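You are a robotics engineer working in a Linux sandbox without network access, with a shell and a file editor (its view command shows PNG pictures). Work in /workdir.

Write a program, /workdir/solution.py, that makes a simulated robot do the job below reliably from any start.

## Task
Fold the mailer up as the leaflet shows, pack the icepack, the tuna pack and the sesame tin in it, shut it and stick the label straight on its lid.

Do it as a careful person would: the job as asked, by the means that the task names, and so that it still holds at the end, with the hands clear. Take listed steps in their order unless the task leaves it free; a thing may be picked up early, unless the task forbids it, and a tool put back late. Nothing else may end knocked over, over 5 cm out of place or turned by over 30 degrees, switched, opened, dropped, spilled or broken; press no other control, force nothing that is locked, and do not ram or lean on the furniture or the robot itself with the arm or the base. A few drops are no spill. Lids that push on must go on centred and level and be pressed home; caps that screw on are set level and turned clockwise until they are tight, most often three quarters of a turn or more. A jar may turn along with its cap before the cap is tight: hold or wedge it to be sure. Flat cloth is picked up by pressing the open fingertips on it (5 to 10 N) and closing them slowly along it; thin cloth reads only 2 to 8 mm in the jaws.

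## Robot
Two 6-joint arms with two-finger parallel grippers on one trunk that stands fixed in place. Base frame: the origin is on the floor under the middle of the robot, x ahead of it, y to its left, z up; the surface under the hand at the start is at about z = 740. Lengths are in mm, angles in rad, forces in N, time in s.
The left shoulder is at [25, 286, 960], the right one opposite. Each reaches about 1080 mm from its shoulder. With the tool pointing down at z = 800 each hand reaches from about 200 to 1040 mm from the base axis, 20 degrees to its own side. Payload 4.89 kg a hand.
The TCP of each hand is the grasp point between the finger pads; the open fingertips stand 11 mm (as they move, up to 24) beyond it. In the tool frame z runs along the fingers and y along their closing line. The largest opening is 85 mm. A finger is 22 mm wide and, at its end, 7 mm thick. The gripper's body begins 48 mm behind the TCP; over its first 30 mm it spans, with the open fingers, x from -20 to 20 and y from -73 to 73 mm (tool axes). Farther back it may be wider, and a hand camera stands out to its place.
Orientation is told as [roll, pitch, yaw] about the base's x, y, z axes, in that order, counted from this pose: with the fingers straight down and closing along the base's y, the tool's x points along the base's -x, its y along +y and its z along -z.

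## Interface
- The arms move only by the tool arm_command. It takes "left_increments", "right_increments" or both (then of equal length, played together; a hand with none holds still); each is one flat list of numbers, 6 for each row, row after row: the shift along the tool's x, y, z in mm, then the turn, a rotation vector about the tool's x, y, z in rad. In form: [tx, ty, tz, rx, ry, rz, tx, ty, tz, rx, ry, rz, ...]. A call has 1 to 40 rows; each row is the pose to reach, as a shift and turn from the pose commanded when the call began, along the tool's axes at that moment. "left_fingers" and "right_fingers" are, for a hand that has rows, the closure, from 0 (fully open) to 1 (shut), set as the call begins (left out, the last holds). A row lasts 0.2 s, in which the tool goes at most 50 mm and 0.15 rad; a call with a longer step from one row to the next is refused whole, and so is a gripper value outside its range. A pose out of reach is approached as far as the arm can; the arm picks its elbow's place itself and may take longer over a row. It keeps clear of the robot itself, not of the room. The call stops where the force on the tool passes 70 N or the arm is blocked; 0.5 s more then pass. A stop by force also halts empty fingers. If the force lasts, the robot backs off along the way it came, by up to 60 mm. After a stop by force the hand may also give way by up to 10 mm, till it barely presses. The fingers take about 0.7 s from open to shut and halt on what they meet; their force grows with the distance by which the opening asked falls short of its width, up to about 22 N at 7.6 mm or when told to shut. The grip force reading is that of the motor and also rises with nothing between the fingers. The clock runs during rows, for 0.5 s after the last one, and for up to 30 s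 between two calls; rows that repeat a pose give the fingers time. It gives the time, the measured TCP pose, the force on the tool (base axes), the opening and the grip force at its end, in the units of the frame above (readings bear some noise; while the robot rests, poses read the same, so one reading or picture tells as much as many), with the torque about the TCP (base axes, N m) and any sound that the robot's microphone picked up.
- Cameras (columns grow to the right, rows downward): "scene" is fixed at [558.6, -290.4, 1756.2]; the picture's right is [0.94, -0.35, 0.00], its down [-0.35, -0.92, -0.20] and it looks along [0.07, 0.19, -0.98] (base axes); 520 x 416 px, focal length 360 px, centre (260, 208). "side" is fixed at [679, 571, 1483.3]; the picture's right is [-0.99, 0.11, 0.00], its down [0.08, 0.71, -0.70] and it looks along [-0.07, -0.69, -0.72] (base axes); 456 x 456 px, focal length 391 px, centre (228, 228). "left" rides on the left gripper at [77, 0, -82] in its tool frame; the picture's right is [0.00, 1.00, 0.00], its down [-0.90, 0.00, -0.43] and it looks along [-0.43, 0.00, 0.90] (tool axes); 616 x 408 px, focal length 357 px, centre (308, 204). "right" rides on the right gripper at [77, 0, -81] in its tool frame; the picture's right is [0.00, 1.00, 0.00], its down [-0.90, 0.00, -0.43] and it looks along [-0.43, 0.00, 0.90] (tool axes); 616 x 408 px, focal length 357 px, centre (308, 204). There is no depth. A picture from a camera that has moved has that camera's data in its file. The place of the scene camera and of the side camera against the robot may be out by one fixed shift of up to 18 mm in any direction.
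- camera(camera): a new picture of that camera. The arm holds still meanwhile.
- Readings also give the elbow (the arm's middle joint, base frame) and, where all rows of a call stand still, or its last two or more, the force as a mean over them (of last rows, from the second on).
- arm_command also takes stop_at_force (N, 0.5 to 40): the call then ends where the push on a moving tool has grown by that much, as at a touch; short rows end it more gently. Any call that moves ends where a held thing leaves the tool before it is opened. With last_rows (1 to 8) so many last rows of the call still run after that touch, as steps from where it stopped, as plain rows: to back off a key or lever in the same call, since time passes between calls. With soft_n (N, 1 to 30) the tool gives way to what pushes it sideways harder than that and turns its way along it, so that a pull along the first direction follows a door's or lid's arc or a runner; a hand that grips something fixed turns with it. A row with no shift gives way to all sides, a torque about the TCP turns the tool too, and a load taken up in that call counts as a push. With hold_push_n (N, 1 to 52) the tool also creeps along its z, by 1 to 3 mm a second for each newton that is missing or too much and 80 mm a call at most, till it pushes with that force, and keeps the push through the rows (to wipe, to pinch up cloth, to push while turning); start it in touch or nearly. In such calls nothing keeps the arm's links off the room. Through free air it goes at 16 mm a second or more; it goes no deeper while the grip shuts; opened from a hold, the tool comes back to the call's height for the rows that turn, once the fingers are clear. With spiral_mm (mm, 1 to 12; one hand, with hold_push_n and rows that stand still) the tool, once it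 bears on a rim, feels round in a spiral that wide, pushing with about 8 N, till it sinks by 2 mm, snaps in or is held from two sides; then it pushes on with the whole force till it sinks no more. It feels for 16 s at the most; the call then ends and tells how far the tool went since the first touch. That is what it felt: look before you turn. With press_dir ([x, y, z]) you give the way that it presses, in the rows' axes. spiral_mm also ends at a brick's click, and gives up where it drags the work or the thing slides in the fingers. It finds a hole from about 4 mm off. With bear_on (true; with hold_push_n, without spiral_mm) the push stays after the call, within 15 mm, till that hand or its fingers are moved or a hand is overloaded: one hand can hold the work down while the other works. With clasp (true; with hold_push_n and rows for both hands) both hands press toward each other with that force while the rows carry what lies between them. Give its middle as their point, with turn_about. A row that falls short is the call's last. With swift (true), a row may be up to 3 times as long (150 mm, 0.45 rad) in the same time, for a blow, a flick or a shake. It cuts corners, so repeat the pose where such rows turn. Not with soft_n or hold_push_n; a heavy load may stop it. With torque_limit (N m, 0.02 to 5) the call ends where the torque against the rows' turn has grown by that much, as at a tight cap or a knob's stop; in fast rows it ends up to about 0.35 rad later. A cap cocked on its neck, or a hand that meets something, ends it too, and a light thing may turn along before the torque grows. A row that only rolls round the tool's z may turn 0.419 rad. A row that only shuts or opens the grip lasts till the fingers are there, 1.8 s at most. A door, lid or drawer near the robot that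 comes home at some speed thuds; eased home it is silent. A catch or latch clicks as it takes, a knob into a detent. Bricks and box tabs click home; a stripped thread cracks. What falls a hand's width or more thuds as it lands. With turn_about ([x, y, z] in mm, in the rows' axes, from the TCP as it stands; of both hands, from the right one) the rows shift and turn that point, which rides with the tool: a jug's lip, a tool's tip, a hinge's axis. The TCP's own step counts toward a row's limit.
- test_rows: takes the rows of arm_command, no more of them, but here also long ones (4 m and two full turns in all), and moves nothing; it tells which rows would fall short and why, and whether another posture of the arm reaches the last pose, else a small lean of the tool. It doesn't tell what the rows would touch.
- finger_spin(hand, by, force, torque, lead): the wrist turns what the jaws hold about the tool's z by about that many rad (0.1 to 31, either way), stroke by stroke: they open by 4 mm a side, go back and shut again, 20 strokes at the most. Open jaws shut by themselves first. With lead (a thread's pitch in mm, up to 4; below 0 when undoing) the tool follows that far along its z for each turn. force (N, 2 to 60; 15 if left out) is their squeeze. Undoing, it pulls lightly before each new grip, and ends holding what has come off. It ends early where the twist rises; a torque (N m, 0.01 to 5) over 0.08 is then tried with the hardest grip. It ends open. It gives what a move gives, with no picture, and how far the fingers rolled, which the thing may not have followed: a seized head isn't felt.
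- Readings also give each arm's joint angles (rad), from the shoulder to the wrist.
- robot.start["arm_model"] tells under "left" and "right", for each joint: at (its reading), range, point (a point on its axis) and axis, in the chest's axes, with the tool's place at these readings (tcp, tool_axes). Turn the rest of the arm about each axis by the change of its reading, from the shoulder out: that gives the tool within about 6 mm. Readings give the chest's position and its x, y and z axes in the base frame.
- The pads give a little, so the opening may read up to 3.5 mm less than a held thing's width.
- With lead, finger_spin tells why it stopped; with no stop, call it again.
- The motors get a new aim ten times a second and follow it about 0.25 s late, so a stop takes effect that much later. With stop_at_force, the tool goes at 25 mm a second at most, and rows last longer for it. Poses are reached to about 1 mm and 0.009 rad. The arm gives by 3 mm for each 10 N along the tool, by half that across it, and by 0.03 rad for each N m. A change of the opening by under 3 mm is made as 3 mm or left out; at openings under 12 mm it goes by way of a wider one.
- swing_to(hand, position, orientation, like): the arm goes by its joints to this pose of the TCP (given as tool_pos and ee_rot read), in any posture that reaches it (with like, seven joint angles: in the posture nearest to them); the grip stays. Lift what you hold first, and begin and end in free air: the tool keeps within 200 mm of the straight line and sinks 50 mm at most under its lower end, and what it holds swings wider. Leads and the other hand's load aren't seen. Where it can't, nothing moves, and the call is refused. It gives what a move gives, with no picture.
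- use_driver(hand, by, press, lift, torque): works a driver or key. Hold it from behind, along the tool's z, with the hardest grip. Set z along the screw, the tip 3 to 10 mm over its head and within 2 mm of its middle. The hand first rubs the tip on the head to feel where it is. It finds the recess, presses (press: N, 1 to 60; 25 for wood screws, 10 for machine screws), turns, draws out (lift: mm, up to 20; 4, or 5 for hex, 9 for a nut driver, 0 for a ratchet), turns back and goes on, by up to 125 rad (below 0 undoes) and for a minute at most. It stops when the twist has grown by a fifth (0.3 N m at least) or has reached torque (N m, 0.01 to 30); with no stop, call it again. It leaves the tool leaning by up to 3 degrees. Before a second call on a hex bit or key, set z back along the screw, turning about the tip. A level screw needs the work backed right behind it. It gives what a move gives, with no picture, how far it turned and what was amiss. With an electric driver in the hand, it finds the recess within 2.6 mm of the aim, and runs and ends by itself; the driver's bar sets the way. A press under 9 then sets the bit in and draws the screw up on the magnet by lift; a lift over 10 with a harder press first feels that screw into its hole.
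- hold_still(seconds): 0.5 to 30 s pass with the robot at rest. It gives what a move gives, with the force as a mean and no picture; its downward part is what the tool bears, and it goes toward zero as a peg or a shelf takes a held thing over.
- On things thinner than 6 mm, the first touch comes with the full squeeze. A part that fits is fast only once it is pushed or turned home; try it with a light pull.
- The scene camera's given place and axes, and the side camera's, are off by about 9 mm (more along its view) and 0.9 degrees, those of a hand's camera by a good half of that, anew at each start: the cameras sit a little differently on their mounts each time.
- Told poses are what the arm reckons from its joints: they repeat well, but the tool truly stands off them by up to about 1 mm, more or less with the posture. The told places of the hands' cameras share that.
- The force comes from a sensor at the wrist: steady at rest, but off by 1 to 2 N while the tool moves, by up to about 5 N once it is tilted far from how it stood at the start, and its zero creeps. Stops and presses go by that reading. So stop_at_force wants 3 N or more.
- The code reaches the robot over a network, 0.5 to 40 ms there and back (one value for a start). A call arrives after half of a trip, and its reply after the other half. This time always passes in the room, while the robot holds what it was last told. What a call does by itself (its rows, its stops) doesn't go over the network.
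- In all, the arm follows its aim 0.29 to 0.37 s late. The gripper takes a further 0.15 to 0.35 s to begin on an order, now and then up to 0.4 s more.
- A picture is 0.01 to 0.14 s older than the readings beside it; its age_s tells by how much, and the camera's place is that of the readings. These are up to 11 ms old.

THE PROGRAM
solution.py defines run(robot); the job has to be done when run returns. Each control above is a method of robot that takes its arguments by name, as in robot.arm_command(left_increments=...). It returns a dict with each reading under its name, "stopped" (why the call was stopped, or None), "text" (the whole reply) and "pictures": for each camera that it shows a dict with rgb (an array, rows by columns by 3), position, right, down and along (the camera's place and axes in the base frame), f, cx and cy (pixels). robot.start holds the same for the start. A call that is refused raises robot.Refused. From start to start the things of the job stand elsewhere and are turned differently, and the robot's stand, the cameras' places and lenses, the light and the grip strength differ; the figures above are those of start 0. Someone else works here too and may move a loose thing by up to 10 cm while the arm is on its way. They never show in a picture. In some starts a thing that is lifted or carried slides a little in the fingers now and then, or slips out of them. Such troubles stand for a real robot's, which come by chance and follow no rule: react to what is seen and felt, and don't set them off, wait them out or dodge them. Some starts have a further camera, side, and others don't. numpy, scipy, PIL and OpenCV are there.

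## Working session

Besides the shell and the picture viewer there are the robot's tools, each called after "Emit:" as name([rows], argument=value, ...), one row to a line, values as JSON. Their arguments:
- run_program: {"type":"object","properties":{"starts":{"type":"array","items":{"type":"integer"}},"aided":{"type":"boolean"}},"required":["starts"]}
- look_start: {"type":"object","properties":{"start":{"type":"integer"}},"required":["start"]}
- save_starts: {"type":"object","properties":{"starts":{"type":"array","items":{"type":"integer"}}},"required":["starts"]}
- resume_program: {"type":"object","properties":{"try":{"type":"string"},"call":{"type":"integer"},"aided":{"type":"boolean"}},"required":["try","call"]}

Start 0 reads:
clock: 0.0
left_tool_pos: [538.4, 156.7, 1011.4]
left_ee_rot: [0.0, -0.002, 0.0]
left_contact_force: [0.0, 0.0, 0.0]
left_moment: [0.0, 0.0, 0.0]
left_finger_gap: 85.1
left_gripper_force: 0.1
left_joint angles: [0.255, 0.138, 0.0, 1.765, 1.904, 1.571, 0.255]
left_elbow: [115.1, 397.9, 1381.1]
right_tool_pos: [545.4, -318.3, 994.9]
right_ee_rot: [-0.002, 0.0, -0.002]
right_contact_force: [0.0, 0.0, 0.0]
right_moment: [0.0, 0.0, 0.0]
right_finger_gap: 85.1
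right_gripper_force: 0.2
right_joint angles: [-0.066, 0.033, 0.0, 1.923, 1.958, 1.573, -0.065]
right_elbow: [74.9, -414.1, 1385.1]
chest position: [0.1, -0.0, 960.0]
chest axes: [[1.0, -0.0002, 0.0], [0.0002, 1.0, 0.0], [0.0, 0.0, 1.0]]
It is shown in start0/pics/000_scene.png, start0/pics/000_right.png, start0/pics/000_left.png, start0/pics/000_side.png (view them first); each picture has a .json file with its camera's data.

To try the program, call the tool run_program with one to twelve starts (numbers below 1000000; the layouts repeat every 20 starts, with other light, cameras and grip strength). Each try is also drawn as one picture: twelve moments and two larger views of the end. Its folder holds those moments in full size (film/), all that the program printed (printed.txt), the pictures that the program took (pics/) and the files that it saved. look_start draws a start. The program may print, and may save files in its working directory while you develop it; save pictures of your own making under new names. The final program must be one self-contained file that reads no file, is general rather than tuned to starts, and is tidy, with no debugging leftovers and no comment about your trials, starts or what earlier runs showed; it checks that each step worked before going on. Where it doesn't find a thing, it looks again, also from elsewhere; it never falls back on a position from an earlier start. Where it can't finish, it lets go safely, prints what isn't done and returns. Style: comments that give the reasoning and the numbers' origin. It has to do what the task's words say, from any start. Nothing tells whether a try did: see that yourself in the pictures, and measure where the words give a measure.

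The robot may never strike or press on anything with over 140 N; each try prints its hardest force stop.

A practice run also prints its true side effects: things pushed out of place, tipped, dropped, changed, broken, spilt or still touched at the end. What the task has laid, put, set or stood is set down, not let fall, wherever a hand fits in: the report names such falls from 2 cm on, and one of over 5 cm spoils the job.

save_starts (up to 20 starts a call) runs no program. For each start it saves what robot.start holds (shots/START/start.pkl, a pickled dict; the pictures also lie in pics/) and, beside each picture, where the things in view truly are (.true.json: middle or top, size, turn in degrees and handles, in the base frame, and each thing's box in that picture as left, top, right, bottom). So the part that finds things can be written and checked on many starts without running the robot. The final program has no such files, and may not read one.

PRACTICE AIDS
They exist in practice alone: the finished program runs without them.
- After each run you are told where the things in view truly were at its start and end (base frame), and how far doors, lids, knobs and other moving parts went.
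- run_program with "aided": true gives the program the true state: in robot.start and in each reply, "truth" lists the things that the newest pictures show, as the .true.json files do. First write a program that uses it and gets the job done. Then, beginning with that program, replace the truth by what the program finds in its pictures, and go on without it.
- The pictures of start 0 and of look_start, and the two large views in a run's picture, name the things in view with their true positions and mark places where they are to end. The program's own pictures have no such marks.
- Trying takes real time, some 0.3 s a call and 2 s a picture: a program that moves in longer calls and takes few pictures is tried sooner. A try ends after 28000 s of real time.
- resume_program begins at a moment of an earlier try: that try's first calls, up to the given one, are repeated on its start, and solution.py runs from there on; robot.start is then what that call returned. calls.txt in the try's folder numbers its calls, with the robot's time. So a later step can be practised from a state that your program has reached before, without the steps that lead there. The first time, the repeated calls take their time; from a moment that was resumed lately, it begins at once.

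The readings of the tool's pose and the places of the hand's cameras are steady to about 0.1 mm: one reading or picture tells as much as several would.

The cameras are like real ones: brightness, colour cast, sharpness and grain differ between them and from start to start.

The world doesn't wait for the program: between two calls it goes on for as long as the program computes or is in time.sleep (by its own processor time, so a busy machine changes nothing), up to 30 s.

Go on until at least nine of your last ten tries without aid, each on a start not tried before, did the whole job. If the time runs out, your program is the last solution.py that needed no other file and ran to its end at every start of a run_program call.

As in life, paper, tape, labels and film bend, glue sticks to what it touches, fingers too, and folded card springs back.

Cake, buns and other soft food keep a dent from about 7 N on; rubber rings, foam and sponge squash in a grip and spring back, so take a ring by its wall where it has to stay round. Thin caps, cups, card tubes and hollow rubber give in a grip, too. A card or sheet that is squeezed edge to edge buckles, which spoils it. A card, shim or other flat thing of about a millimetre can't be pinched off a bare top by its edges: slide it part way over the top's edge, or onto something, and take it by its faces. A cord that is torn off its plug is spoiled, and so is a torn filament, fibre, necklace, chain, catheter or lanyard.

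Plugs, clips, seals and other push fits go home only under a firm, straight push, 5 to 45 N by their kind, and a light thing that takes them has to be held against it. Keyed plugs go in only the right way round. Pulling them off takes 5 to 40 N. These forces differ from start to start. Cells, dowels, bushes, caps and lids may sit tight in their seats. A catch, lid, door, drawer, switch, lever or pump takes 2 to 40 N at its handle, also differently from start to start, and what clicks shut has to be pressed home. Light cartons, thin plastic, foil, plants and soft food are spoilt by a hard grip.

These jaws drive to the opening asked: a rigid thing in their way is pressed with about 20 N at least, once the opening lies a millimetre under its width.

```bash
cd /workdir; ls -laR . | head -50; cat start0/pics/*.json; nproc; free -g; python3 -c "import sys,numpy,scipy,cv2,PIL;print(sys.version,numpy.__version__,scipy.__version__,cv2.__version__,PIL.__version__)"; pip list 2>/dev/null
```

```text
.:
total 16
drwxr-xr-x  4 agent agent 4096 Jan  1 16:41 .
drwxr-xr-x 22 root  root  4096 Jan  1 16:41 ..
drwxr-xr-x  2 agent agent 4096 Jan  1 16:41 pics
drwxr-xr-x  3 agent agent 4096 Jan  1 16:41 start0

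./pics:
total 8
drwxr-xr-x 2 agent agent 4096 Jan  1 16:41 .
drwxr-xr-x 4 agent agent 4096 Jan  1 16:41 ..

./start0:
total 12
drwxr-xr-x 3 agent agent 4096 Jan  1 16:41 .
drwxr-xr-x 4 agent agent 4096 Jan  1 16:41 ..
drwxr-xr-x 2 agent agent 4096 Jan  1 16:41 pics

./start0/pics:
total 1420
drwxr-xr-x 2 agent agent   4096 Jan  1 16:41 .
drwxr-xr-x 3 agent agent   4096 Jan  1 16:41 ..
-rw-r--r-- 1 agent agent    193 Jan  1  1970 000_left.json
-rw-r--r-- 1 agent agent 356904 Jan  1  1970 000_left.png
-rw-r--r-- 1 agent agent    196 Jan  1  1970 000_right.json
-rw-r--r-- 1 agent agent 368547 Jan  1  1970 000_right.png
-rw-r--r-- 1 agent agent    197 Jan  1  1970 000_scene.json
-rw-r--r-- 1 agent agent 399079 Jan  1  1970 000_scene.png
-rw-r--r-- 1 agent agent    192 Jan  1  1970 000_side.json
-rw-r--r-- 1 agent agent 297089 Jan  1  1970 000_side.png
{"position": [461.4, 156.5, 1092.8], "right": [0.0002, 1.0, 0.0007], "down": [0.9025, -0.0005, 0.4308], "along": [0.4308, 0.0006, -0.9025], "f": 357.4, "cx": 308.0, "cy": 204.0, "age_s": 0.026}{"position": [468.5, -318.2, 1076.5], "right": [0.0009, 1.0, -0.0006], "down": [0.9025, -0.0006, 0.4307], "along": [0.4307, -0.0009, -0.9025], "f": 357.4, "cx": 308.0, "cy": 204.0, "age_s": 0.045}{"position": [558.6, -290.4, 1756.2], "right": [0.9355, -0.3533, 0.0], "down": [-0.3461, -0.9164, -0.2013], "along": [0.0711, 0.1883, -0.9795], "f": 360.2, "cx": 260.0, "cy": 208.0, "age_s": 0.081}{"position": [679.0, 571.0, 1483.3], "right": [-0.9944, 0.106, 0.0], "down": [0.0761, 0.714, -0.696], "along": [-0.0738, -0.6921, -0.718], "f": 390.9, "cx": 228.0, "cy": 228.0, "age_s": 0.104}2
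               total        used        free      shared  buff/cache   available
Mem:               3           0           3           0           0           3
Swap:              0           0           0
3.13.15 (main, Aug  5 2026, 12:25:43) [GCC 15.3.0] 2.3.5 1.16.1 4.12.0 12.3.0
```

View /workdir/start0/pics/000_scene.png

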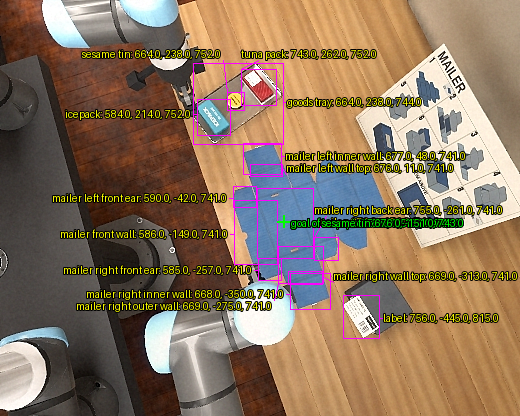

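View /workdir/start0/pics/000_side.png

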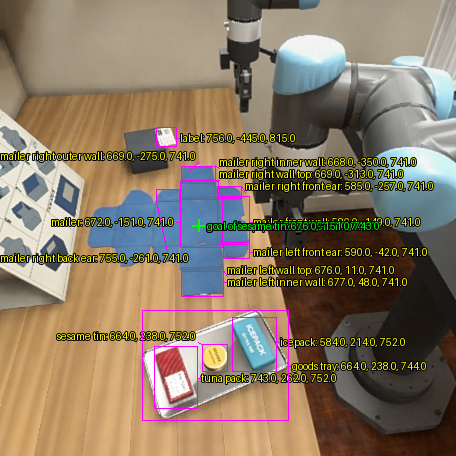

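View /workdir/start0/pics/000_left.png

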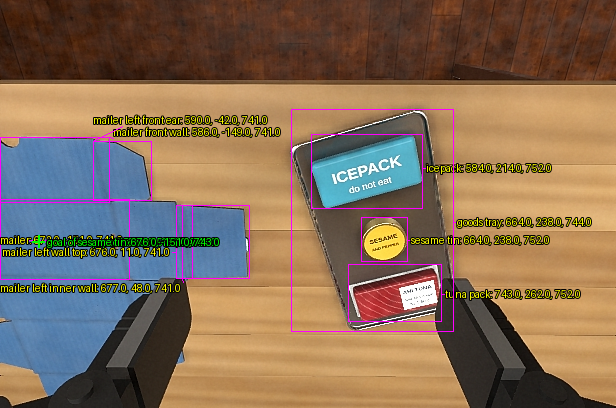

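View /workdir/start0/pics/000_right.png

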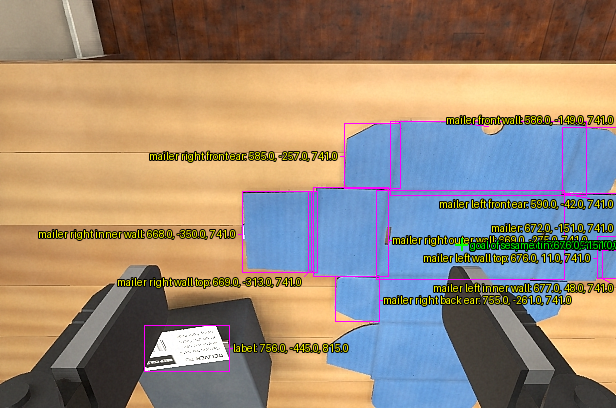

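Emit:
save_starts(starts=[0,1,2,3,4,5,6,7,8,9,10,11,12,13,14,15,16,17,18,19])

```text
shots/0: start.pkl, pics/000_scene.true.json, pics/000_right.true.json, pics/000_left.true.json, pics/000_side.true.json
shots/1: start.pkl, pics/000_scene.true.json, pics/000_right.true.json, pics/000_left.true.json, pics/000_side.true.json
shots/2: start.pkl, pics/000_scene.true.json, pics/000_right.true.json, pics/000_left.true.json, pics/000_side.true.json
shots/3: start.pkl, pics/000_scene.true.json, pics/000_right.true.json, pics/000_left.true.json, pics/000_side.true.json
shots/4: start.pkl, pics/000_scene.true.json, pics/000_right.true.json, pics/000_left.true.json, pics/000_side.true.json
shots/5: start.pkl, pics/000_scene.true.json, pics/000_right.true.json, pics/000_left.true.json, pics/000_side.true.json
shots/6: start.pkl, pics/000_scene.true.json, pics/000_right.true.json, pics/000_left.true.json, pics/000_side.true.json
shots/7: start.pkl, pics/000_scene.true.json, pics/000_right.true.json, pics/000_left.true.json, pics/000_side.true.json
shots/8: start.pkl, pics/000_scene.true.json, pics/000_right.true.json, pics/000_left.true.json, pics/000_side.true.json
shots/9: start.pkl, pics/000_scene.true.json, pics/000_right.true.json, pics/000_left.true.json, pics/000_side.true.json
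shots/10: start.pkl, pics/000_scene.true.json, pics/000_right.true.json, pics/000_left.true.json, pics/000_side.true.json
shots/11: start.pkl, pics/000_scene.true.json, pics/000_right.true.json, pics/000_left.true.json, pics/000_side.true.json
shots/12: start.pkl, pics/000_scene.true.json, pics/000_right.true.json, pics/000_left.true.json, pics/000_side.true.json
shots/13: start.pkl, pics/000_scene.true.json, pics/000_right.true.json, pics/000_left.true.json, pics/000_side.true.json
shots/14: start.pkl, pics/000_scene.true.json, pics/000_right.true.json, pics/000_left.true.json, pics/000_side.true.json
shots/15: start.pkl, pics/000_scene.true.json, pics/000_right.true.json, pics/000_left.true.json, pics/000_side.true.json
shots/16: start.pkl, pics/000_scene.true.json, pics/000_right.true.json, pics/000_left.true.json, pics/000_side.true.json
shots/17: start.pkl, pics/000_scene.true.json, pics/000_right.true.json, pics/000_left.true.json, pics/000_side.true.json
shots/18: start.pkl, pics/000_scene.true.json, pics/000_right.true.json, pics/000_left.true.json, pics/000_side.true.json
shots/19: start.pkl, pics/000_scene.true.json, pics/000_right.true.json, pics/000_left.true.json, pics/000_side.true.json
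```

Emit:
look_start(start=1)

```text
clock: 0.0
left_tool_pos: [624.5, 297.4, 1000.3]
left_ee_rot: [0.0, 0.0, 0.0]
left_contact_force: [0.0, 0.0, 0.0]
left_moment: [0.0, 0.0, 0.0]
left_finger_gap: 85.1
left_gripper_force: 0.1
left_joint angles: [-0.021, 0.22, 0.0, 1.696, 1.916, 1.571, -0.021]
left_elbow: [152.8, 414.9, 1374.9]
right_tool_pos: [583.2, -287.3, 994.3]
right_ee_rot: [0.0, 0.0, 0.0]
right_contact_force: [0.0, 0.0, 0.0]
right_moment: [0.0, 0.0, 0.0]
right_finger_gap: 85.1
right_gripper_force: 0.1
right_joint angles: [-0.002, 0.138, 0.0, 1.81, 1.948, 1.571, -0.002]
right_elbow: [119.2, -413.1, 1381.1]
chest position: [-0.0, 0.1, 960.1]
chest axes: [[1.0, -0.0002, 0.0], [0.0002, 1.0, 0.0], [0.0, 0.0, 1.0]]
pictures: runs/002_start1/pics/000_scene.png, runs/002_start1/pics/000_right.png, runs/002_start1/pics/000_left.png, runs/002_start1/pics/000_side.png
```

```bash
cd /workdir; ls; ls -la shots/0 shots/0/pics; cat shots/0/pics/000_scene.true.json; echo; python3 -c "
import pickle
d=pickle.load(open('shots/0/start.pkl','rb'))
for k,v in d.items():
    if k!='pictures': print(k,':',v)
"
```

```text
pics
runs
shots
start0
shots/0:
total 2736
drwxr-xr-x  3 agent agent    4096 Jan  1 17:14 .
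drwxr-xr-x 22 agent agent    4096 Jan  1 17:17 ..
drwxr-xr-x  2 agent agent    4096 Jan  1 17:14 pics
-rw-r--r--  1 agent agent 2785750 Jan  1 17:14 start.pkl

shots/0/pics:
total 1428
drwxr-xr-x 2 agent agent   4096 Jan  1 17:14 .
drwxr-xr-x 3 agent agent   4096 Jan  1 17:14 ..
-rw-r--r-- 1 agent agent    193 Jan  1  1970 000_left.json
-rw-r--r-- 1 agent agent 363042 Jan  1  1970 000_left.png
-rw-r--r-- 1 agent agent   3053 Jan  1  1970 000_left.true.json
-rw-r--r-- 1 agent agent    196 Jan  1  1970 000_right.json
-rw-r--r-- 1 agent agent 369243 Jan  1  1970 000_right.png
-rw-r--r-- 1 agent agent   3116 Jan  1  1970 000_right.true.json
-rw-r--r-- 1 agent agent    197 Jan  1  1970 000_scene.json
-rw-r--r-- 1 agent agent 393653 Jan  1  1970 000_scene.png
-rw-r--r-- 1 agent agent   3228 Jan  1  1970 000_scene.true.json
-rw-r--r-- 1 agent agent    192 Jan  1  1970 000_side.json
-rw-r--r-- 1 agent agent 285597 Jan  1  1970 000_side.png
-rw-r--r-- 1 agent agent   3232 Jan  1  1970 000_side.true.json
{"time_s": 0.0, "things": [{"name": "mailer", "centre": [672.0, -151.0, 741.0], "size": [176.0, 103.0, 3.0], "yaw": -91.0, "tilt": 0, "foot_top_z": [740.0, 743.0], "box": [257, 188, 313, 258]}, {"name": "icepack", "centre": [584.0, 214.0, 752.0], "size": [105.0, 52.0, 16.0], "yaw": 107.0, "tilt": 0, "foot_top_z": [744.0, 760.0], "box": [197, 99, 230, 135]}, {"name": "mailer inside", "top": [676.0, -151.0, 743.0], "size": [132.0, 76.0], "yaw": -91.0}, {"name": "tuna pack", "centre": [743.0, 262.0, 752.0], "size": [100.0, 48.0, 16.0], "yaw": 107.0, "tilt": 0, "foot_top_z": [744.0, 760.0], "box": [241, 69, 276, 105]}, {"name": "sesame tin", "centre": [664.0, 238.0, 752.0], "size": [50.0, 50.0, 16.0], "yaw": 107.0, "tilt": 0, "foot_top_z": [744.0, 760.0], "box": [227, 92, 244, 110]},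 {"name": "label", "centre": [756.0, -445.0, 815.0], "size": [90.0, 46.0, 0.0], "yaw": -79.0, "tilt": 0, "foot_top_z": [815.0, 816.0], "box": [343, 295, 379, 338]}, {"name": "mailer right front ear", "centre": [585.0, -257.0, 741.0], "handles": [[588.0, -274.0, 741.0]], "moves": "turns", "axis": [-1.0, 0.02, 0.0], "pivot": [583.0, -234.0, 741.0], "now": -0.0, "shut_open": [90.0, 0.0], "box": [258, 258, 281, 280]}, {"name": "mailer right wall top", "centre": [669.0, -313.0, 741.0], "moves": "turns", "axis": [-1.0, 0.02, 0.0], "pivot": [669.0, -309.0, 741.0], "now": -0.0, "shut_open": [90.0, 0.0], "box": [288, 271, 322, 284]}, {"name": "mailer right inner wall", "centre": [668.0, -350.0, 741.0], "handles": [[667.0, -377.0, 741.0]], "moves": "turns", "axis": [-1.0, 0.02, 0.0], "pivot": [668.0, -316.0, 741.0], "now": -0.0, "shut_open": [90.0, 0.0], "box": [290, 273, 330, 309]}, {"name": "mailer right outer wall", "centre": [669.0, -275.0, 741.0], "moves": "turns", "axis": [-1.0, 0.02, 0.0], "pivot": [670.0, -240.0, 741.0], "now": -0.0, "shut_open": [90.0, 0.0], "box": [278, 246, 323, 283]}, {"name": "mailer front wall", "centre": [586.0, -149.0, 741.0], "moves": "turns", "axis": [0.02, 1.0, 0.0], "pivot": [621.0, -150.0, 741.0], "now": 0.0, "shut_open": [90.0, 0.0], "box": [234, 200, 277, 264]}, {"name": "goods tray", "centre": [664.0, 238.0, 744.0], "size": [140.0, 260.0, 8.0], "yaw": 107.0, "tilt": 0, "foot_top_z": [740.0, 748.0], "box": [193, 63, 283, 144]}, {"name": "mailer left inner wall", "centre": [677.0, 48.0, 741.0], "handles": [[678.0, 75.0, 741.0]], "moves": "turns", "axis": [1.0, -0.02, 0.0], "pivot": [676.0, 14.0, 741.0], "now": -0.0, "shut_open": [90.0, 0.0], "box": [243, 143, 281, 174]}, {"name": "mailer right back ear", "centre": [755.0, -261.0, 741.0], "handles":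 [[751.0, -278.0, 741.0]], "moves": "turns", "axis": [-1.0, 0.02, 0.0], "pivot": [758.0, -238.0, 741.0], "now": 0.0, "shut_open": [90.0, 0.0], "box": [314, 237, 338, 260]}, {"name": "mailer left wall top", "centre": [676.0, 11.0, 741.0], "moves": "turns", "axis": [1.0, -0.02, 0.0], "pivot": [676.0, 7.0, 741.0], "now": -0.0, "shut_open": [90.0, 0.0], "box": [250, 164, 282, 176]}, {"name": "mailer left front ear", "centre": [590.0, -42.0, 741.0], "handles": [[594.0, -25.0, 741.0]], "moves": "turns", "axis": [1.0, -0.02, 0.0], "pivot": [587.0, -64.0, 741.0], "now": -0.0, "shut_open": [90.0, 0.0], "box": [233, 186, 256, 207]}]}
stopped : None
text : clock: 0.0
left_tool_pos: [538.4, 156.7, 1011.4]
left_ee_rot: [0.0, -0.002, 0.0]
left_contact_force: [0.0, 0.0, 0.0]
left_moment: [0.0, 0.0, 0.0]
left_finger_gap: 85.1
left_gripper_force: 0.1
left_joint angles: [0.255, 0.138, 0.0, 1.765, 1.904, 1.571, 0.255]
left_elbow: [115.1, 397.9, 1381.1]
right_tool_pos: [545.4, -318.3, 994.9]
right_ee_rot: [-0.002, 0.0, -0.002]
right_contact_force: [0.0, 0.0, 0.0]
right_moment: [0.0, 0.0, 0.0]
right_finger_gap: 85.1
right_gripper_force: 0.2
right_joint angles: [-0.066, 0.033, 0.0, 1.923, 1.958, 1.573, -0.065]
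right_elbow: [74.9, -414.1, 1385.1]
chest position: [0.1, -0.0, 960.0]
chest axes: [[1.0, -0.0002, 0.0], [0.0002, 1.0, 0.0], [0.0, 0.0, 1.0]]
clock : 0.0
left_tool_pos : [538.4, 156.7, 1011.4]
left_ee_rot : [0.0, -0.002, 0.0]
left_contact_force : [0.0, 0.0, 0.0]
left_moment : [0.0, 0.0, 0.0]
left_finger_gap : 85.1
left_gripper_force : 0.1
left_joint angles : [0.255, 0.138, 0.0, 1.765, 1.904, 1.571, 0.255]
left_elbow : [115.1, 397.9, 1381.1]
right_tool_pos : [545.4, -318.3, 994.9]
right_ee_rot : [-0.002, 0.0, -0.002]
right_contact_force : [0.0, 0.0, 0.0]
right_moment : [0.0, 0.0, 0.0]
right_finger_gap : 85.1
right_gripper_force : 0.2
right_joint angles : [-0.066, 0.033, 0.0, 1.923, 1.958, 1.573, -0.065]
right_elbow : [74.9, -414.1, 1385.1]
chest position : [0.1, -0.0, 960.0]
chest axes : [[1.0, -0.0002, 0.0], [0.0002, 1.0, 0.0], [0.0, 0.0, 1.0]]
arm_model : {'left': {'at': [0.25517, 0.13788, 0.0, 1.76453, 1.90363, 1.57097, 0.25534], 'range': [[-2.96706, 2.96706], [-1.65806, 1.95477], [0.0, 0.0], [0.03491, 2.86234], [-1.15192, 4.76475], [-2.96706, 2.96706], [-3.05433, 3.05433]], 'point': [[60.0, 420.0, 0.0], [25.2, 286.5, 0.0], [25.2, 286.5, 0.0], [114.8, 398.5, 421.0], [473.4, 305.0, 293.3], [441.4, 182.1, 293.3], [538.2, 156.8, 193.5]], 'axis': [[0.0, 0.0, -1.0], [0.2523, 0.9676, 0.0], [0.0, 0.0, 0.0], [0.2523, 0.9676, 0.0], [-0.2523, -0.9676, 0.0], [0.9676, -0.2523, 0.0012], [-0.0012, 0.0002, 1.0]], 'slides': [False, False, False, False, False, False, False], 'tcp': [538.4, 156.8, 51.4], 'tool_axes': [[-1.0, -0.0003, -0.0012], [-0.0003, 1.0, -0.0002], [0.0012, -0.0002, -1.0]]}, 'right': {'at': [-0.06597, 0.03368, 0.0, 1.92405, 1.95861, 1.57184, -0.06528], 'range': [[-2.96706, 2.96706], [-1.65806, 1.95477], [0.0, 0.0], [0.03491, 2.86234], [-1.15192, 4.76475], [-2.96706,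 2.96706], [-3.05433, 3.05433]], 'point': [[60.0, -420.0, 0.0], [69.1, -282.3, 0.0], [69.1, -282.3, 0.0], [74.8, -414.0, 424.8], [437.0, -437.9, 276.8], [445.4, -311.2, 276.8], [545.2, -317.9, 176.9]], 'axis': [[0.0, 0.0, 1.0], [0.066, 0.9978, 0.0], [0.0, 0.0, 0.0], [0.066, 0.9978, 0.0], [-0.066, -0.9978, 0.0], [-0.9978, 0.066, -0.0009], [0.0008, -0.0011, -1.0]], 'slides': [False, False, False, False, False, False, False], 'tcp': [545.3, -318.0, 34.9], 'tool_axes': [[-1.0, 0.0007, -0.0008], [0.0007, 1.0, -0.0011], [0.0008, -0.0011, -1.0]]}}
```

View /workdir/runs/002_start1/pics/000_scene.png

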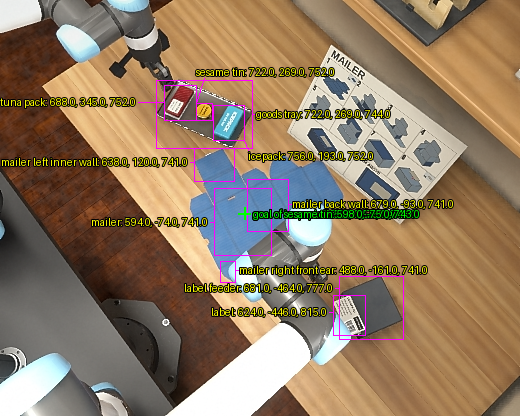

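```bash
cd /workdir; cat > /tmp/sum.py <<'E'
import json,glob
from PIL import Image
for s in range(20):
    T={}
    for f in glob.glob(f'shots/{s}/pics/*.true.json'):
        for t in json.load(open(f))['things']:
            T[t['name']]=t
    print('--',s)
    for n in sorted(T):
        t=T[n]
        if 'size' in t: print('  ',n,t.get('centre',t.get('top')),t['size'],t['yaw'])
    if s<3:
        for n in sorted(T):
            t=T[n]
            if 'size' not in t: print('  ',{k:v for k,v in t.items() if k!='box'})
W=Image.new('RGB',(520*4,416*3))
for i in range(12):
    W.paste(Image.open(f'shots/{i}/pics/000_scene.png'),(520*(i%4),416*(i//4)))
W.save('/tmp/a.png')
E
python3 /tmp/sum.py
```

```text
-- 0
   goods tray [664.0, 238.0, 744.0] [140.0, 260.0, 8.0] 107.0
   icepack [584.0, 214.0, 752.0] [105.0, 52.0, 16.0] 107.0
   label [756.0, -445.0, 815.0] [90.0, 46.0, 0.0] -79.0
   mailer [672.0, -151.0, 741.0] [176.0, 103.0, 3.0] -91.0
   mailer inside [676.0, -151.0, 743.0] [132.0, 76.0] -91.0
   sesame tin [664.0, 238.0, 752.0] [50.0, 50.0, 16.0] 107.0
   tuna pack [743.0, 262.0, 752.0] [100.0, 48.0, 16.0] 107.0
   {'name': 'mailer front wall', 'centre': [586.0, -149.0, 741.0], 'moves': 'turns', 'axis': [0.02, 1.0, 0.0], 'pivot': [621.0, -150.0, 741.0], 'now': 0.0, 'shut_open': [90.0, 0.0]}
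   {'name': 'mailer left front ear', 'centre': [590.0, -42.0, 741.0], 'handles': [[594.0, -25.0, 741.0]], 'moves': 'turns', 'axis': [1.0, -0.02, 0.0], 'pivot': [587.0, -64.0, 741.0], 'now': -0.0, 'shut_open': [90.0, 0.0]}
   {'name': 'mailer left inner wall', 'centre': [677.0, 48.0, 741.0], 'handles': [[678.0, 75.0, 741.0]], 'moves': 'turns', 'axis': [1.0, -0.02, 0.0], 'pivot': [676.0, 14.0, 741.0], 'now': -0.0, 'shut_open': [90.0, 0.0]}
   {'name': 'mailer left wall top', 'centre': [676.0, 11.0, 741.0], 'moves': 'turns', 'axis': [1.0, -0.02, 0.0], 'pivot': [676.0, 7.0, 741.0], 'now': -0.0, 'shut_open': [90.0, 0.0]}
   {'name': 'mailer right back ear', 'centre': [755.0, -261.0, 741.0], 'handles': [[751.0, -278.0, 741.0]], 'moves': 'turns', 'axis': [-1.0, 0.02, 0.0], 'pivot': [758.0, -238.0, 741.0], 'now': 0.0, 'shut_open': [90.0, 0.0]}
   {'name': 'mailer right front ear', 'centre': [585.0, -257.0, 741.0], 'handles': [[588.0, -274.0, 741.0]], 'moves': 'turns', 'axis': [-1.0, 0.02, 0.0], 'pivot': [583.0, -234.0, 741.0], 'now': -0.0, 'shut_open': [90.0, 0.0]}
   {'name': 'mailer right inner wall', 'centre': [668.0, -350.0, 741.0], 'handles': [[667.0, -377.0, 741.0]], 'moves': 'turns', 'axis': [-1.0, 0.02, 0.0], 'pivot': [668.0, -316.0, 741.0], 'now': -0.0, 'shut_open': [90.0, 0.0]}
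   {'name': 'mailer right outer wall', 'centre': [669.0, -275.0, 741.0], 'moves': 'turns', 'axis': [-1.0, 0.02, 0.0], 'pivot': [670.0, -240.0, 741.0], 'now': -0.0, 'shut_open': [90.0, 0.0]}
   {'name': 'mailer right wall top', 'centre': [669.0, -313.0, 741.0], 'moves': 'turns', 'axis': [-1.0, 0.02, 0.0], 'pivot': [669.0, -309.0, 741.0], 'now': -0.0, 'shut_open': [90.0, 0.0]}
-- 1
   goods tray [722.0, 269.0, 744.0] [140.0, 260.0, 8.0] -156.0
   icepack [756.0, 193.0, 752.0] [105.0, 52.0, 16.0] -156.0
   label [624.0, -446.0, 815.0] [90.0, 46.0, 0.0] -108.0
   label feeder [681.0, -464.0, 777.0] [120.0, 118.0, 75.0] -108.0
   mailer [594.0, -74.0, 741.0] [176.0, 103.0, 3.0] -103.0
   mailer inside [598.0, -75.0, 743.0] [132.0, 76.0] -103.0
   sesame tin [722.0, 269.0, 752.0] [50.0, 50.0, 16.0] -156.0
   tuna pack [688.0, 345.0, 752.0] [100.0, 48.0, 16.0] -156.0
   {'name': 'mailer back wall', 'centre': [679.0, -93.0, 741.0], 'moves': 'turns', 'axis': [-0.22, -0.98, 0.0], 'pivot': [645.0, -86.0, 741.0], 'now': -0.0, 'shut_open': [90.0, 0.0]}
   {'name': 'mailer left inner wall', 'centre': [638.0, 120.0, 741.0], 'handles': [[644.0, 146.0, 741.0]], 'moves': 'turns', 'axis': [0.98, -0.22, 0.0], 'pivot': [630.0, 87.0, 741.0], 'now': -0.0, 'shut_open': [90.0, 0.0]}
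   {'name': 'mailer right back ear', 'centre': [654.0, -198.0, 741.0], 'handles': [[646.0, -214.0, 741.0]], 'moves': 'turns', 'axis': [-0.98, 0.22, 0.0], 'pivot': [661.0, -176.0, 741.0], 'now': 0.0, 'shut_open': [90.0, 0.0]}
   {'name': 'mailer right front ear', 'centre': [488.0, -161.0, 741.0], 'handles': [[488.0, -178.0, 741.0]], 'moves': 'turns', 'axis': [-0.98, 0.22, 0.0], 'pivot': [491.0, -138.0, 741.0], 'now': -0.0, 'shut_open': [90.0, 0.0]}
   {'name': 'mailer right inner wall', 'centre': [551.0, -269.0, 741.0], 'handles': [[545.0, -295.0, 741.0]], 'moves': 'turns', 'axis': [-0.98, 0.22, 0.0], 'pivot': [558.0, -235.0, 741.0], 'now': -0.0, 'shut_open': [90.0, 0.0]}
   {'name': 'mailer right lid wing', 'centre': [738.0, -212.0, 741.0], 'handles': [[741.0, -241.0, 741.0]], 'moves': 'turns', 'axis': [-0.98, 0.22, 0.0], 'pivot': [743.0, -187.0, 741.0], 'now': 0.0, 'shut_open': [90.0, 0.0]}
   {'name': 'mailer right outer wall', 'centre': [567.0, -195.0, 741.0], 'moves': 'turns', 'axis': [-0.98, 0.22, 0.0], 'pivot': [575.0, -161.0, 741.0], 'now': -0.0, 'shut_open': [90.0, 0.0]}
   {'name': 'mailer right wall top', 'centre': [559.0, -232.0, 741.0], 'moves': 'turns', 'axis': [-0.98, 0.22, 0.0], 'pivot': [560.0, -229.0, 741.0], 'now': -0.0, 'shut_open': [90.0, 0.0]}
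-- 2
   goods tray [549.0, 513.0, 744.0] [140.0, 260.0, 8.0] -138.0
   icepack [605.0, 452.0, 752.0] [105.0, 52.0, 16.0] -138.0
   label [582.0, -248.0, 815.0] [90.0, 46.0, 0.0] -59.0
   mailer [442.0, 150.0, 741.0] [176.0, 103.0, 3.0] -91.0
   mailer inside [446.0, 149.0, 743.0] [132.0, 76.0] -91.0
   sesame tin [549.0, 513.0, 752.0] [50.0, 50.0, 16.0] -138.0
   tuna pack [493.0, 574.0, 752.0] [100.0, 48.0, 16.0] -138.0
   {'name': 'mailer back wall', 'centre': [528.0, 148.0, 741.0], 'moves': 'turns', 'axis': [-0.01, -1.0, 0.0], 'pivot': [493.0, 149.0, 741.0], 'now': -0.0, 'shut_open': [90.0, 0.0]}
   {'name': 'mailer lid', 'centre': [613.0, 147.0, 741.0], 'moves': 'turns', 'axis': [-0.01, -1.0, 0.0], 'pivot': [563.0, 148.0, 741.0], 'now': -0.0, 'shut_open': [90.0, 0.0]}
   {'name': 'mailer right back ear', 'centre': [525.0, 41.0, 741.0], 'handles': [[521.0, 24.0, 741.0]], 'moves': 'turns', 'axis': [-1.0, 0.01, 0.0], 'pivot': [528.0, 63.0, 741.0], 'now': 0.0, 'shut_open': [90.0, 0.0]}
   {'name': 'mailer right front ear', 'centre': [355.0, 43.0, 741.0], 'handles': [[359.0, 26.0, 741.0]], 'moves': 'turns', 'axis': [-1.0, 0.01, 0.0], 'pivot': [353.0, 66.0, 741.0], 'now': -0.0, 'shut_open': [90.0, 0.0]}
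   {'name': 'mailer right inner wall', 'centre': [439.0, -50.0, 741.0], 'handles': [[438.0, -77.0, 741.0]], 'moves': 'turns', 'axis': [-1.0, 0.01, 0.0], 'pivot': [439.0, -16.0, 741.0], 'now': -0.0, 'shut_open': [90.0, 0.0]}
   {'name': 'mailer right lid wing', 'centre': [611.0, 44.0, 741.0], 'handles': [[620.0, 17.0, 741.0]], 'moves': 'turns', 'axis': [-1.0, 0.01, 0.0], 'pivot': [610.0, 70.0, 741.0], 'now': 0.0, 'shut_open': [90.0, 0.0]}
   {'name': 'mailer right outer wall', 'centre': [440.0, 26.0, 741.0], 'moves': 'turns', 'axis': [-1.0, 0.01, 0.0], 'pivot': [440.0, 61.0, 741.0], 'now': -0.0, 'shut_open': [90.0, 0.0]}
   {'name': 'mailer right wall top', 'centre': [439.0, -12.0, 741.0], 'moves': 'turns', 'axis': [-1.0, 0.01, 0.0], 'pivot': [439.0, -9.0, 741.0], 'now': -0.0, 'shut_open': [90.0, 0.0]}
   {'name': 'mailer tuck flap', 'centre': [694.0, 146.0, 741.0], 'handles': [[718.0, 146.0, 741.0]], 'moves': 'turns', 'axis': [-0.01, -1.0, 0.0], 'pivot': [663.0, 146.0, 741.0], 'now': -0.0, 'shut_open': [90.0, 0.0]}
-- 3
   goods tray [742.0, 265.0, 744.0] [140.0, 260.0, 8.0] -140.0
   icepack [795.0, 201.0, 752.0] [105.0, 52.0, 16.0] -140.0
   label [595.0, -463.0, 815.0] [90.0, 46.0, 0.0] -75.0
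   label feeder [653.0, -447.0, 777.0] [120.0, 118.0, 75.0] -75.0
   mailer [530.0, -29.0, 741.0] [176.0, 103.0, 3.0] -93.0
   mailer inside [534.0, -29.0, 743.0] [132.0, 76.0] -93.0
   sesame tin [742.0, 265.0, 752.0] [50.0, 50.0, 16.0] -140.0
   tuna pack [689.0, 328.0, 752.0] [100.0, 48.0, 16.0] -140.0
-- 4
   goods tray [681.0, 461.0, 744.0] [140.0, 260.0, 8.0] -6.0
   icepack [690.0, 543.0, 752.0] [105.0, 52.0, 16.0] -6.0
   label [685.0, -226.0, 815.0] [90.0, 46.0, 0.0] -86.0
   mailer [613.0, 96.0, 741.0] [176.0, 103.0, 3.0] -90.0
   mailer inside [617.0, 96.0, 743.0] [132.0, 76.0] -90.0
   sesame tin [681.0, 461.0, 752.0] [50.0, 50.0, 16.0] -6.0
   tuna pack [673.0, 378.0, 752.0] [100.0, 48.0, 16.0] -6.0
-- 5
   goods tray [714.0, 377.0, 744.0] [140.0, 260.0, 8.0] -161.0
   icepack [742.0, 299.0, 752.0] [105.0, 52.0, 16.0] -161.0
   label [657.0, -388.0, 815.0] [90.0, 46.0, 0.0] -95.0
   mailer [632.0, -77.0, 741.0] [176.0, 103.0, 3.0] -73.0
   mailer inside [635.0, -76.0, 743.0] [132.0, 76.0] -73.0
   sesame tin [714.0, 377.0, 752.0] [50.0, 50.0, 16.0] -161.0
   tuna pack [687.0, 455.0, 752.0] [100.0, 48.0, 16.0] -161.0
-- 6
   goods tray [752.0, 345.0, 744.0] [140.0, 260.0, 8.0] 30.0
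   icepack [711.0, 417.0, 752.0] [105.0, 52.0, 16.0] 30.0
   label [807.0, -489.0, 815.0] [90.0, 46.0, 0.0] -62.0
   mailer [729.0, -113.0, 741.0] [176.0, 103.0, 3.0] -87.0
   mailer inside [733.0, -113.0, 743.0] [132.0, 76.0] -87.0
   sesame tin [752.0, 345.0, 752.0] [50.0, 50.0, 16.0] 30.0
   tuna pack [793.0, 273.0, 752.0] [100.0, 48.0, 16.0] 30.0
-- 7
   goods tray [713.0, 425.0, 744.0] [140.0, 260.0, 8.0] -173.0
   icepack [723.0, 343.0, 752.0] [105.0, 52.0, 16.0] -173.0
   label [661.0, -269.0, 815.0] [90.0, 46.0, 0.0] -96.0
   mailer [532.0, 47.0, 741.0] [176.0, 103.0, 3.0] -96.0
   mailer inside [536.0, 46.0, 743.0] [132.0, 76.0] -96.0
   sesame tin [713.0, 425.0, 752.0] [50.0, 50.0, 16.0] -173.0
   tuna pack [703.0, 507.0, 752.0] [100.0, 48.0, 16.0] -173.0
-- 8
   icepack [523.0, 494.0, 752.0] [105.0, 52.0, 16.0] 45.0
   label [666.0, -319.0, 815.0] [90.0, 46.0, 0.0] -115.0
   mailer [544.0, 44.0, 741.0] [176.0, 103.0, 3.0] -90.0
   mailer inside [548.0, 44.0, 743.0] [132.0, 76.0] -90.0
   sesame tin [582.0, 435.0, 752.0] [50.0, 50.0, 16.0] 45.0
   tuna pack [641.0, 377.0, 752.0] [100.0, 48.0, 16.0] 45.0
-- 9
   goods tray [823.0, 452.0, 744.0] [140.0, 260.0, 8.0] -33.0
   icepack [869.0, 521.0, 752.0] [105.0, 52.0, 16.0] -33.0
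   label [791.0, -280.0, 815.0] [90.0, 46.0, 0.0] -101.0
   mailer [696.0, 148.0, 741.0] [176.0, 103.0, 3.0] -150.0
   mailer inside [698.0, 145.0, 743.0] [132.0, 76.0] -150.0
   sesame tin [823.0, 452.0, 752.0] [50.0, 50.0, 16.0] -33.0
   tuna pack [777.0, 383.0, 752.0] [100.0, 48.0, 16.0] -33.0
-- 10
   goods tray [693.0, 350.0, 744.0] [140.0, 260.0, 8.0] -103.0
   icepack [774.0, 331.0, 752.0] [105.0, 52.0, 16.0] -103.0
   label [607.0, -350.0, 815.0] [90.0, 46.0, 0.0] -86.0
   label feeder [666.0, -346.0, 777.0] [120.0, 118.0, 75.0] -86.0
   mailer [483.0, -58.0, 741.0] [176.0, 103.0, 3.0] -78.0
   mailer inside [487.0, -58.0, 743.0] [132.0, 76.0] -78.0
   sesame tin [693.0, 350.0, 752.0] [50.0, 50.0, 16.0] -103.0
   tuna pack [612.0, 368.0, 752.0] [100.0, 48.0, 16.0] -103.0
-- 11
   goods tray [819.0, 351.0, 744.0] [140.0, 260.0, 8.0] 162.0
   icepack [794.0, 272.0, 752.0] [105.0, 52.0, 16.0] 162.0
   label [747.0, -400.0, 815.0] [90.0, 46.0, 0.0] -73.0
   mailer [678.0, -55.0, 741.0] [176.0, 103.0, 3.0] -98.0
   mailer inside [682.0, -55.0, 743.0] [132.0, 76.0] -98.0
   sesame tin [819.0, 351.0, 752.0] [50.0, 50.0, 16.0] 162.0
   tuna pack [844.0, 430.0, 752.0] [100.0, 48.0, 16.0] 162.0
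-- 12
   goods tray [680.0, 444.0, 744.0] [140.0, 260.0, 8.0] 179.0
   icepack [678.0, 361.0, 752.0] [105.0, 52.0, 16.0] 179.0
   label [760.0, -329.0, 815.0] [90.0, 46.0, 0.0] -73.0
   mailer [751.0, 49.0, 741.0] [176.0, 103.0, 3.0] -139.0
   mailer inside [754.0, 46.0, 743.0] [132.0, 76.0] -139.0
   sesame tin [680.0, 444.0, 752.0] [50.0, 50.0, 16.0] 179.0
   tuna pack [682.0, 527.0, 752.0] [100.0, 48.0, 16.0] 179.0
-- 13
   goods tray [857.0, 304.0, 744.0] [140.0, 260.0, 8.0] 94.0
   icepack [774.0, 299.0, 752.0] [105.0, 52.0, 16.0] 94.0
   label [849.0, -343.0, 815.0] [90.0, 46.0, 0.0] -57.0
   mailer [726.0, 4.0, 741.0] [176.0, 103.0, 3.0] -148.0
   mailer inside [728.0, 0.0, 743.0] [132.0, 76.0] -148.0
   sesame tin [857.0, 304.0, 752.0] [50.0, 50.0, 16.0] 94.0
   tuna pack [940.0, 309.0, 752.0] [100.0, 48.0, 16.0] 94.0
-- 14
   icepack [825.0, 329.0, 752.0] [105.0, 52.0, 16.0] -48.0
   label [694.0, -414.0, 815.0] [90.0, 46.0, 0.0] -64.0
   label feeder [748.0, -387.0, 777.0] [120.0, 118.0, 75.0] -64.0
   mailer [513.0, -40.0, 741.0] [176.0, 103.0, 3.0] -113.0
   mailer inside [517.0, -41.0, 743.0] [132.0, 76.0] -113.0
   sesame tin [763.0, 274.0, 752.0] [50.0, 50.0, 16.0] -48.0
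   tuna pack [700.0, 219.0, 752.0] [100.0, 48.0, 16.0] -48.0
-- 15
   goods tray [887.0, 405.0, 744.0] [140.0, 260.0, 8.0] -148.0
   icepack [931.0, 335.0, 752.0] [105.0, 52.0, 16.0] -148.0
   label [765.0, -360.0, 815.0] [90.0, 46.0, 0.0] -78.0
   mailer [692.0, 25.0, 741.0] [176.0, 103.0, 3.0] -111.0
   mailer inside [696.0, 23.0, 743.0] [132.0, 76.0] -111.0
   sesame tin [887.0, 405.0, 752.0] [50.0, 50.0, 16.0] -148.0
   tuna pack [843.0, 476.0, 752.0] [100.0, 48.0, 16.0] -148.0
-- 16
   icepack [805.0, 316.0, 752.0] [105.0, 52.0, 16.0] 23.0
   label [762.0, -519.0, 815.0] [90.0, 46.0, 0.0] -53.0
   label feeder [810.0, -483.0, 777.0] [120.0, 118.0, 75.0] -53.0
   mailer [607.0, -165.0, 741.0] [176.0, 103.0, 3.0] -108.0
   mailer inside [610.0, -166.0, 743.0] [132.0, 76.0] -108.0
   sesame tin [837.0, 240.0, 752.0] [50.0, 50.0, 16.0] 23.0
   tuna pack [869.0, 163.0, 752.0] [100.0, 48.0, 16.0] 23.0
-- 17
   goods tray [493.0, 484.0, 744.0] [140.0, 260.0, 8.0] -91.0
   icepack [576.0, 483.0, 752.0] [105.0, 52.0, 16.0] -91.0
   label [629.0, -214.0, 815.0] [90.0, 46.0, 0.0] -100.0
   mailer [514.0, 123.0, 741.0] [176.0, 103.0, 3.0] -83.0
   mailer inside [518.0, 123.0, 743.0] [132.0, 76.0] -83.0
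   sesame tin [493.0, 484.0, 752.0] [50.0, 50.0, 16.0] -91.0
   tuna pack [410.0, 485.0, 752.0] [100.0, 48.0, 16.0] -91.0
-- 18
   goods tray [738.0, 356.0, 744.0] [140.0, 260.0, 8.0] -163.0
   icepack [762.0, 277.0, 752.0] [105.0, 52.0, 16.0] -163.0
   label [607.0, -457.0, 815.0] [90.0, 46.0, 0.0] -104.0
   mailer [535.0, -27.0, 741.0] [176.0, 103.0, 3.0] -94.0
   mailer inside [539.0, -27.0, 743.0] [132.0, 76.0] -94.0
   sesame tin [738.0, 356.0, 752.0] [50.0, 50.0, 16.0] -163.0
   tuna pack [713.0, 436.0, 752.0] [100.0, 48.0, 16.0] -163.0
-- 19
   goods tray [672.0, 337.0, 744.0] [140.0, 260.0, 8.0] -90.0
   icepack [755.0, 338.0, 752.0] [105.0, 52.0, 16.0] -90.0
   label [765.0, -362.0, 815.0] [90.0, 46.0, 0.0] -100.0
   mailer [677.0, -5.0, 741.0] [176.0, 103.0, 3.0] -77.0
   mailer inside [681.0, -4.0, 743.0] [132.0, 76.0] -77.0
   sesame tin [672.0, 337.0, 752.0] [50.0, 50.0, 16.0] -90.0
   tuna pack [589.0, 337.0, 752.0] [100.0, 48.0, 16.0] -90.0
```

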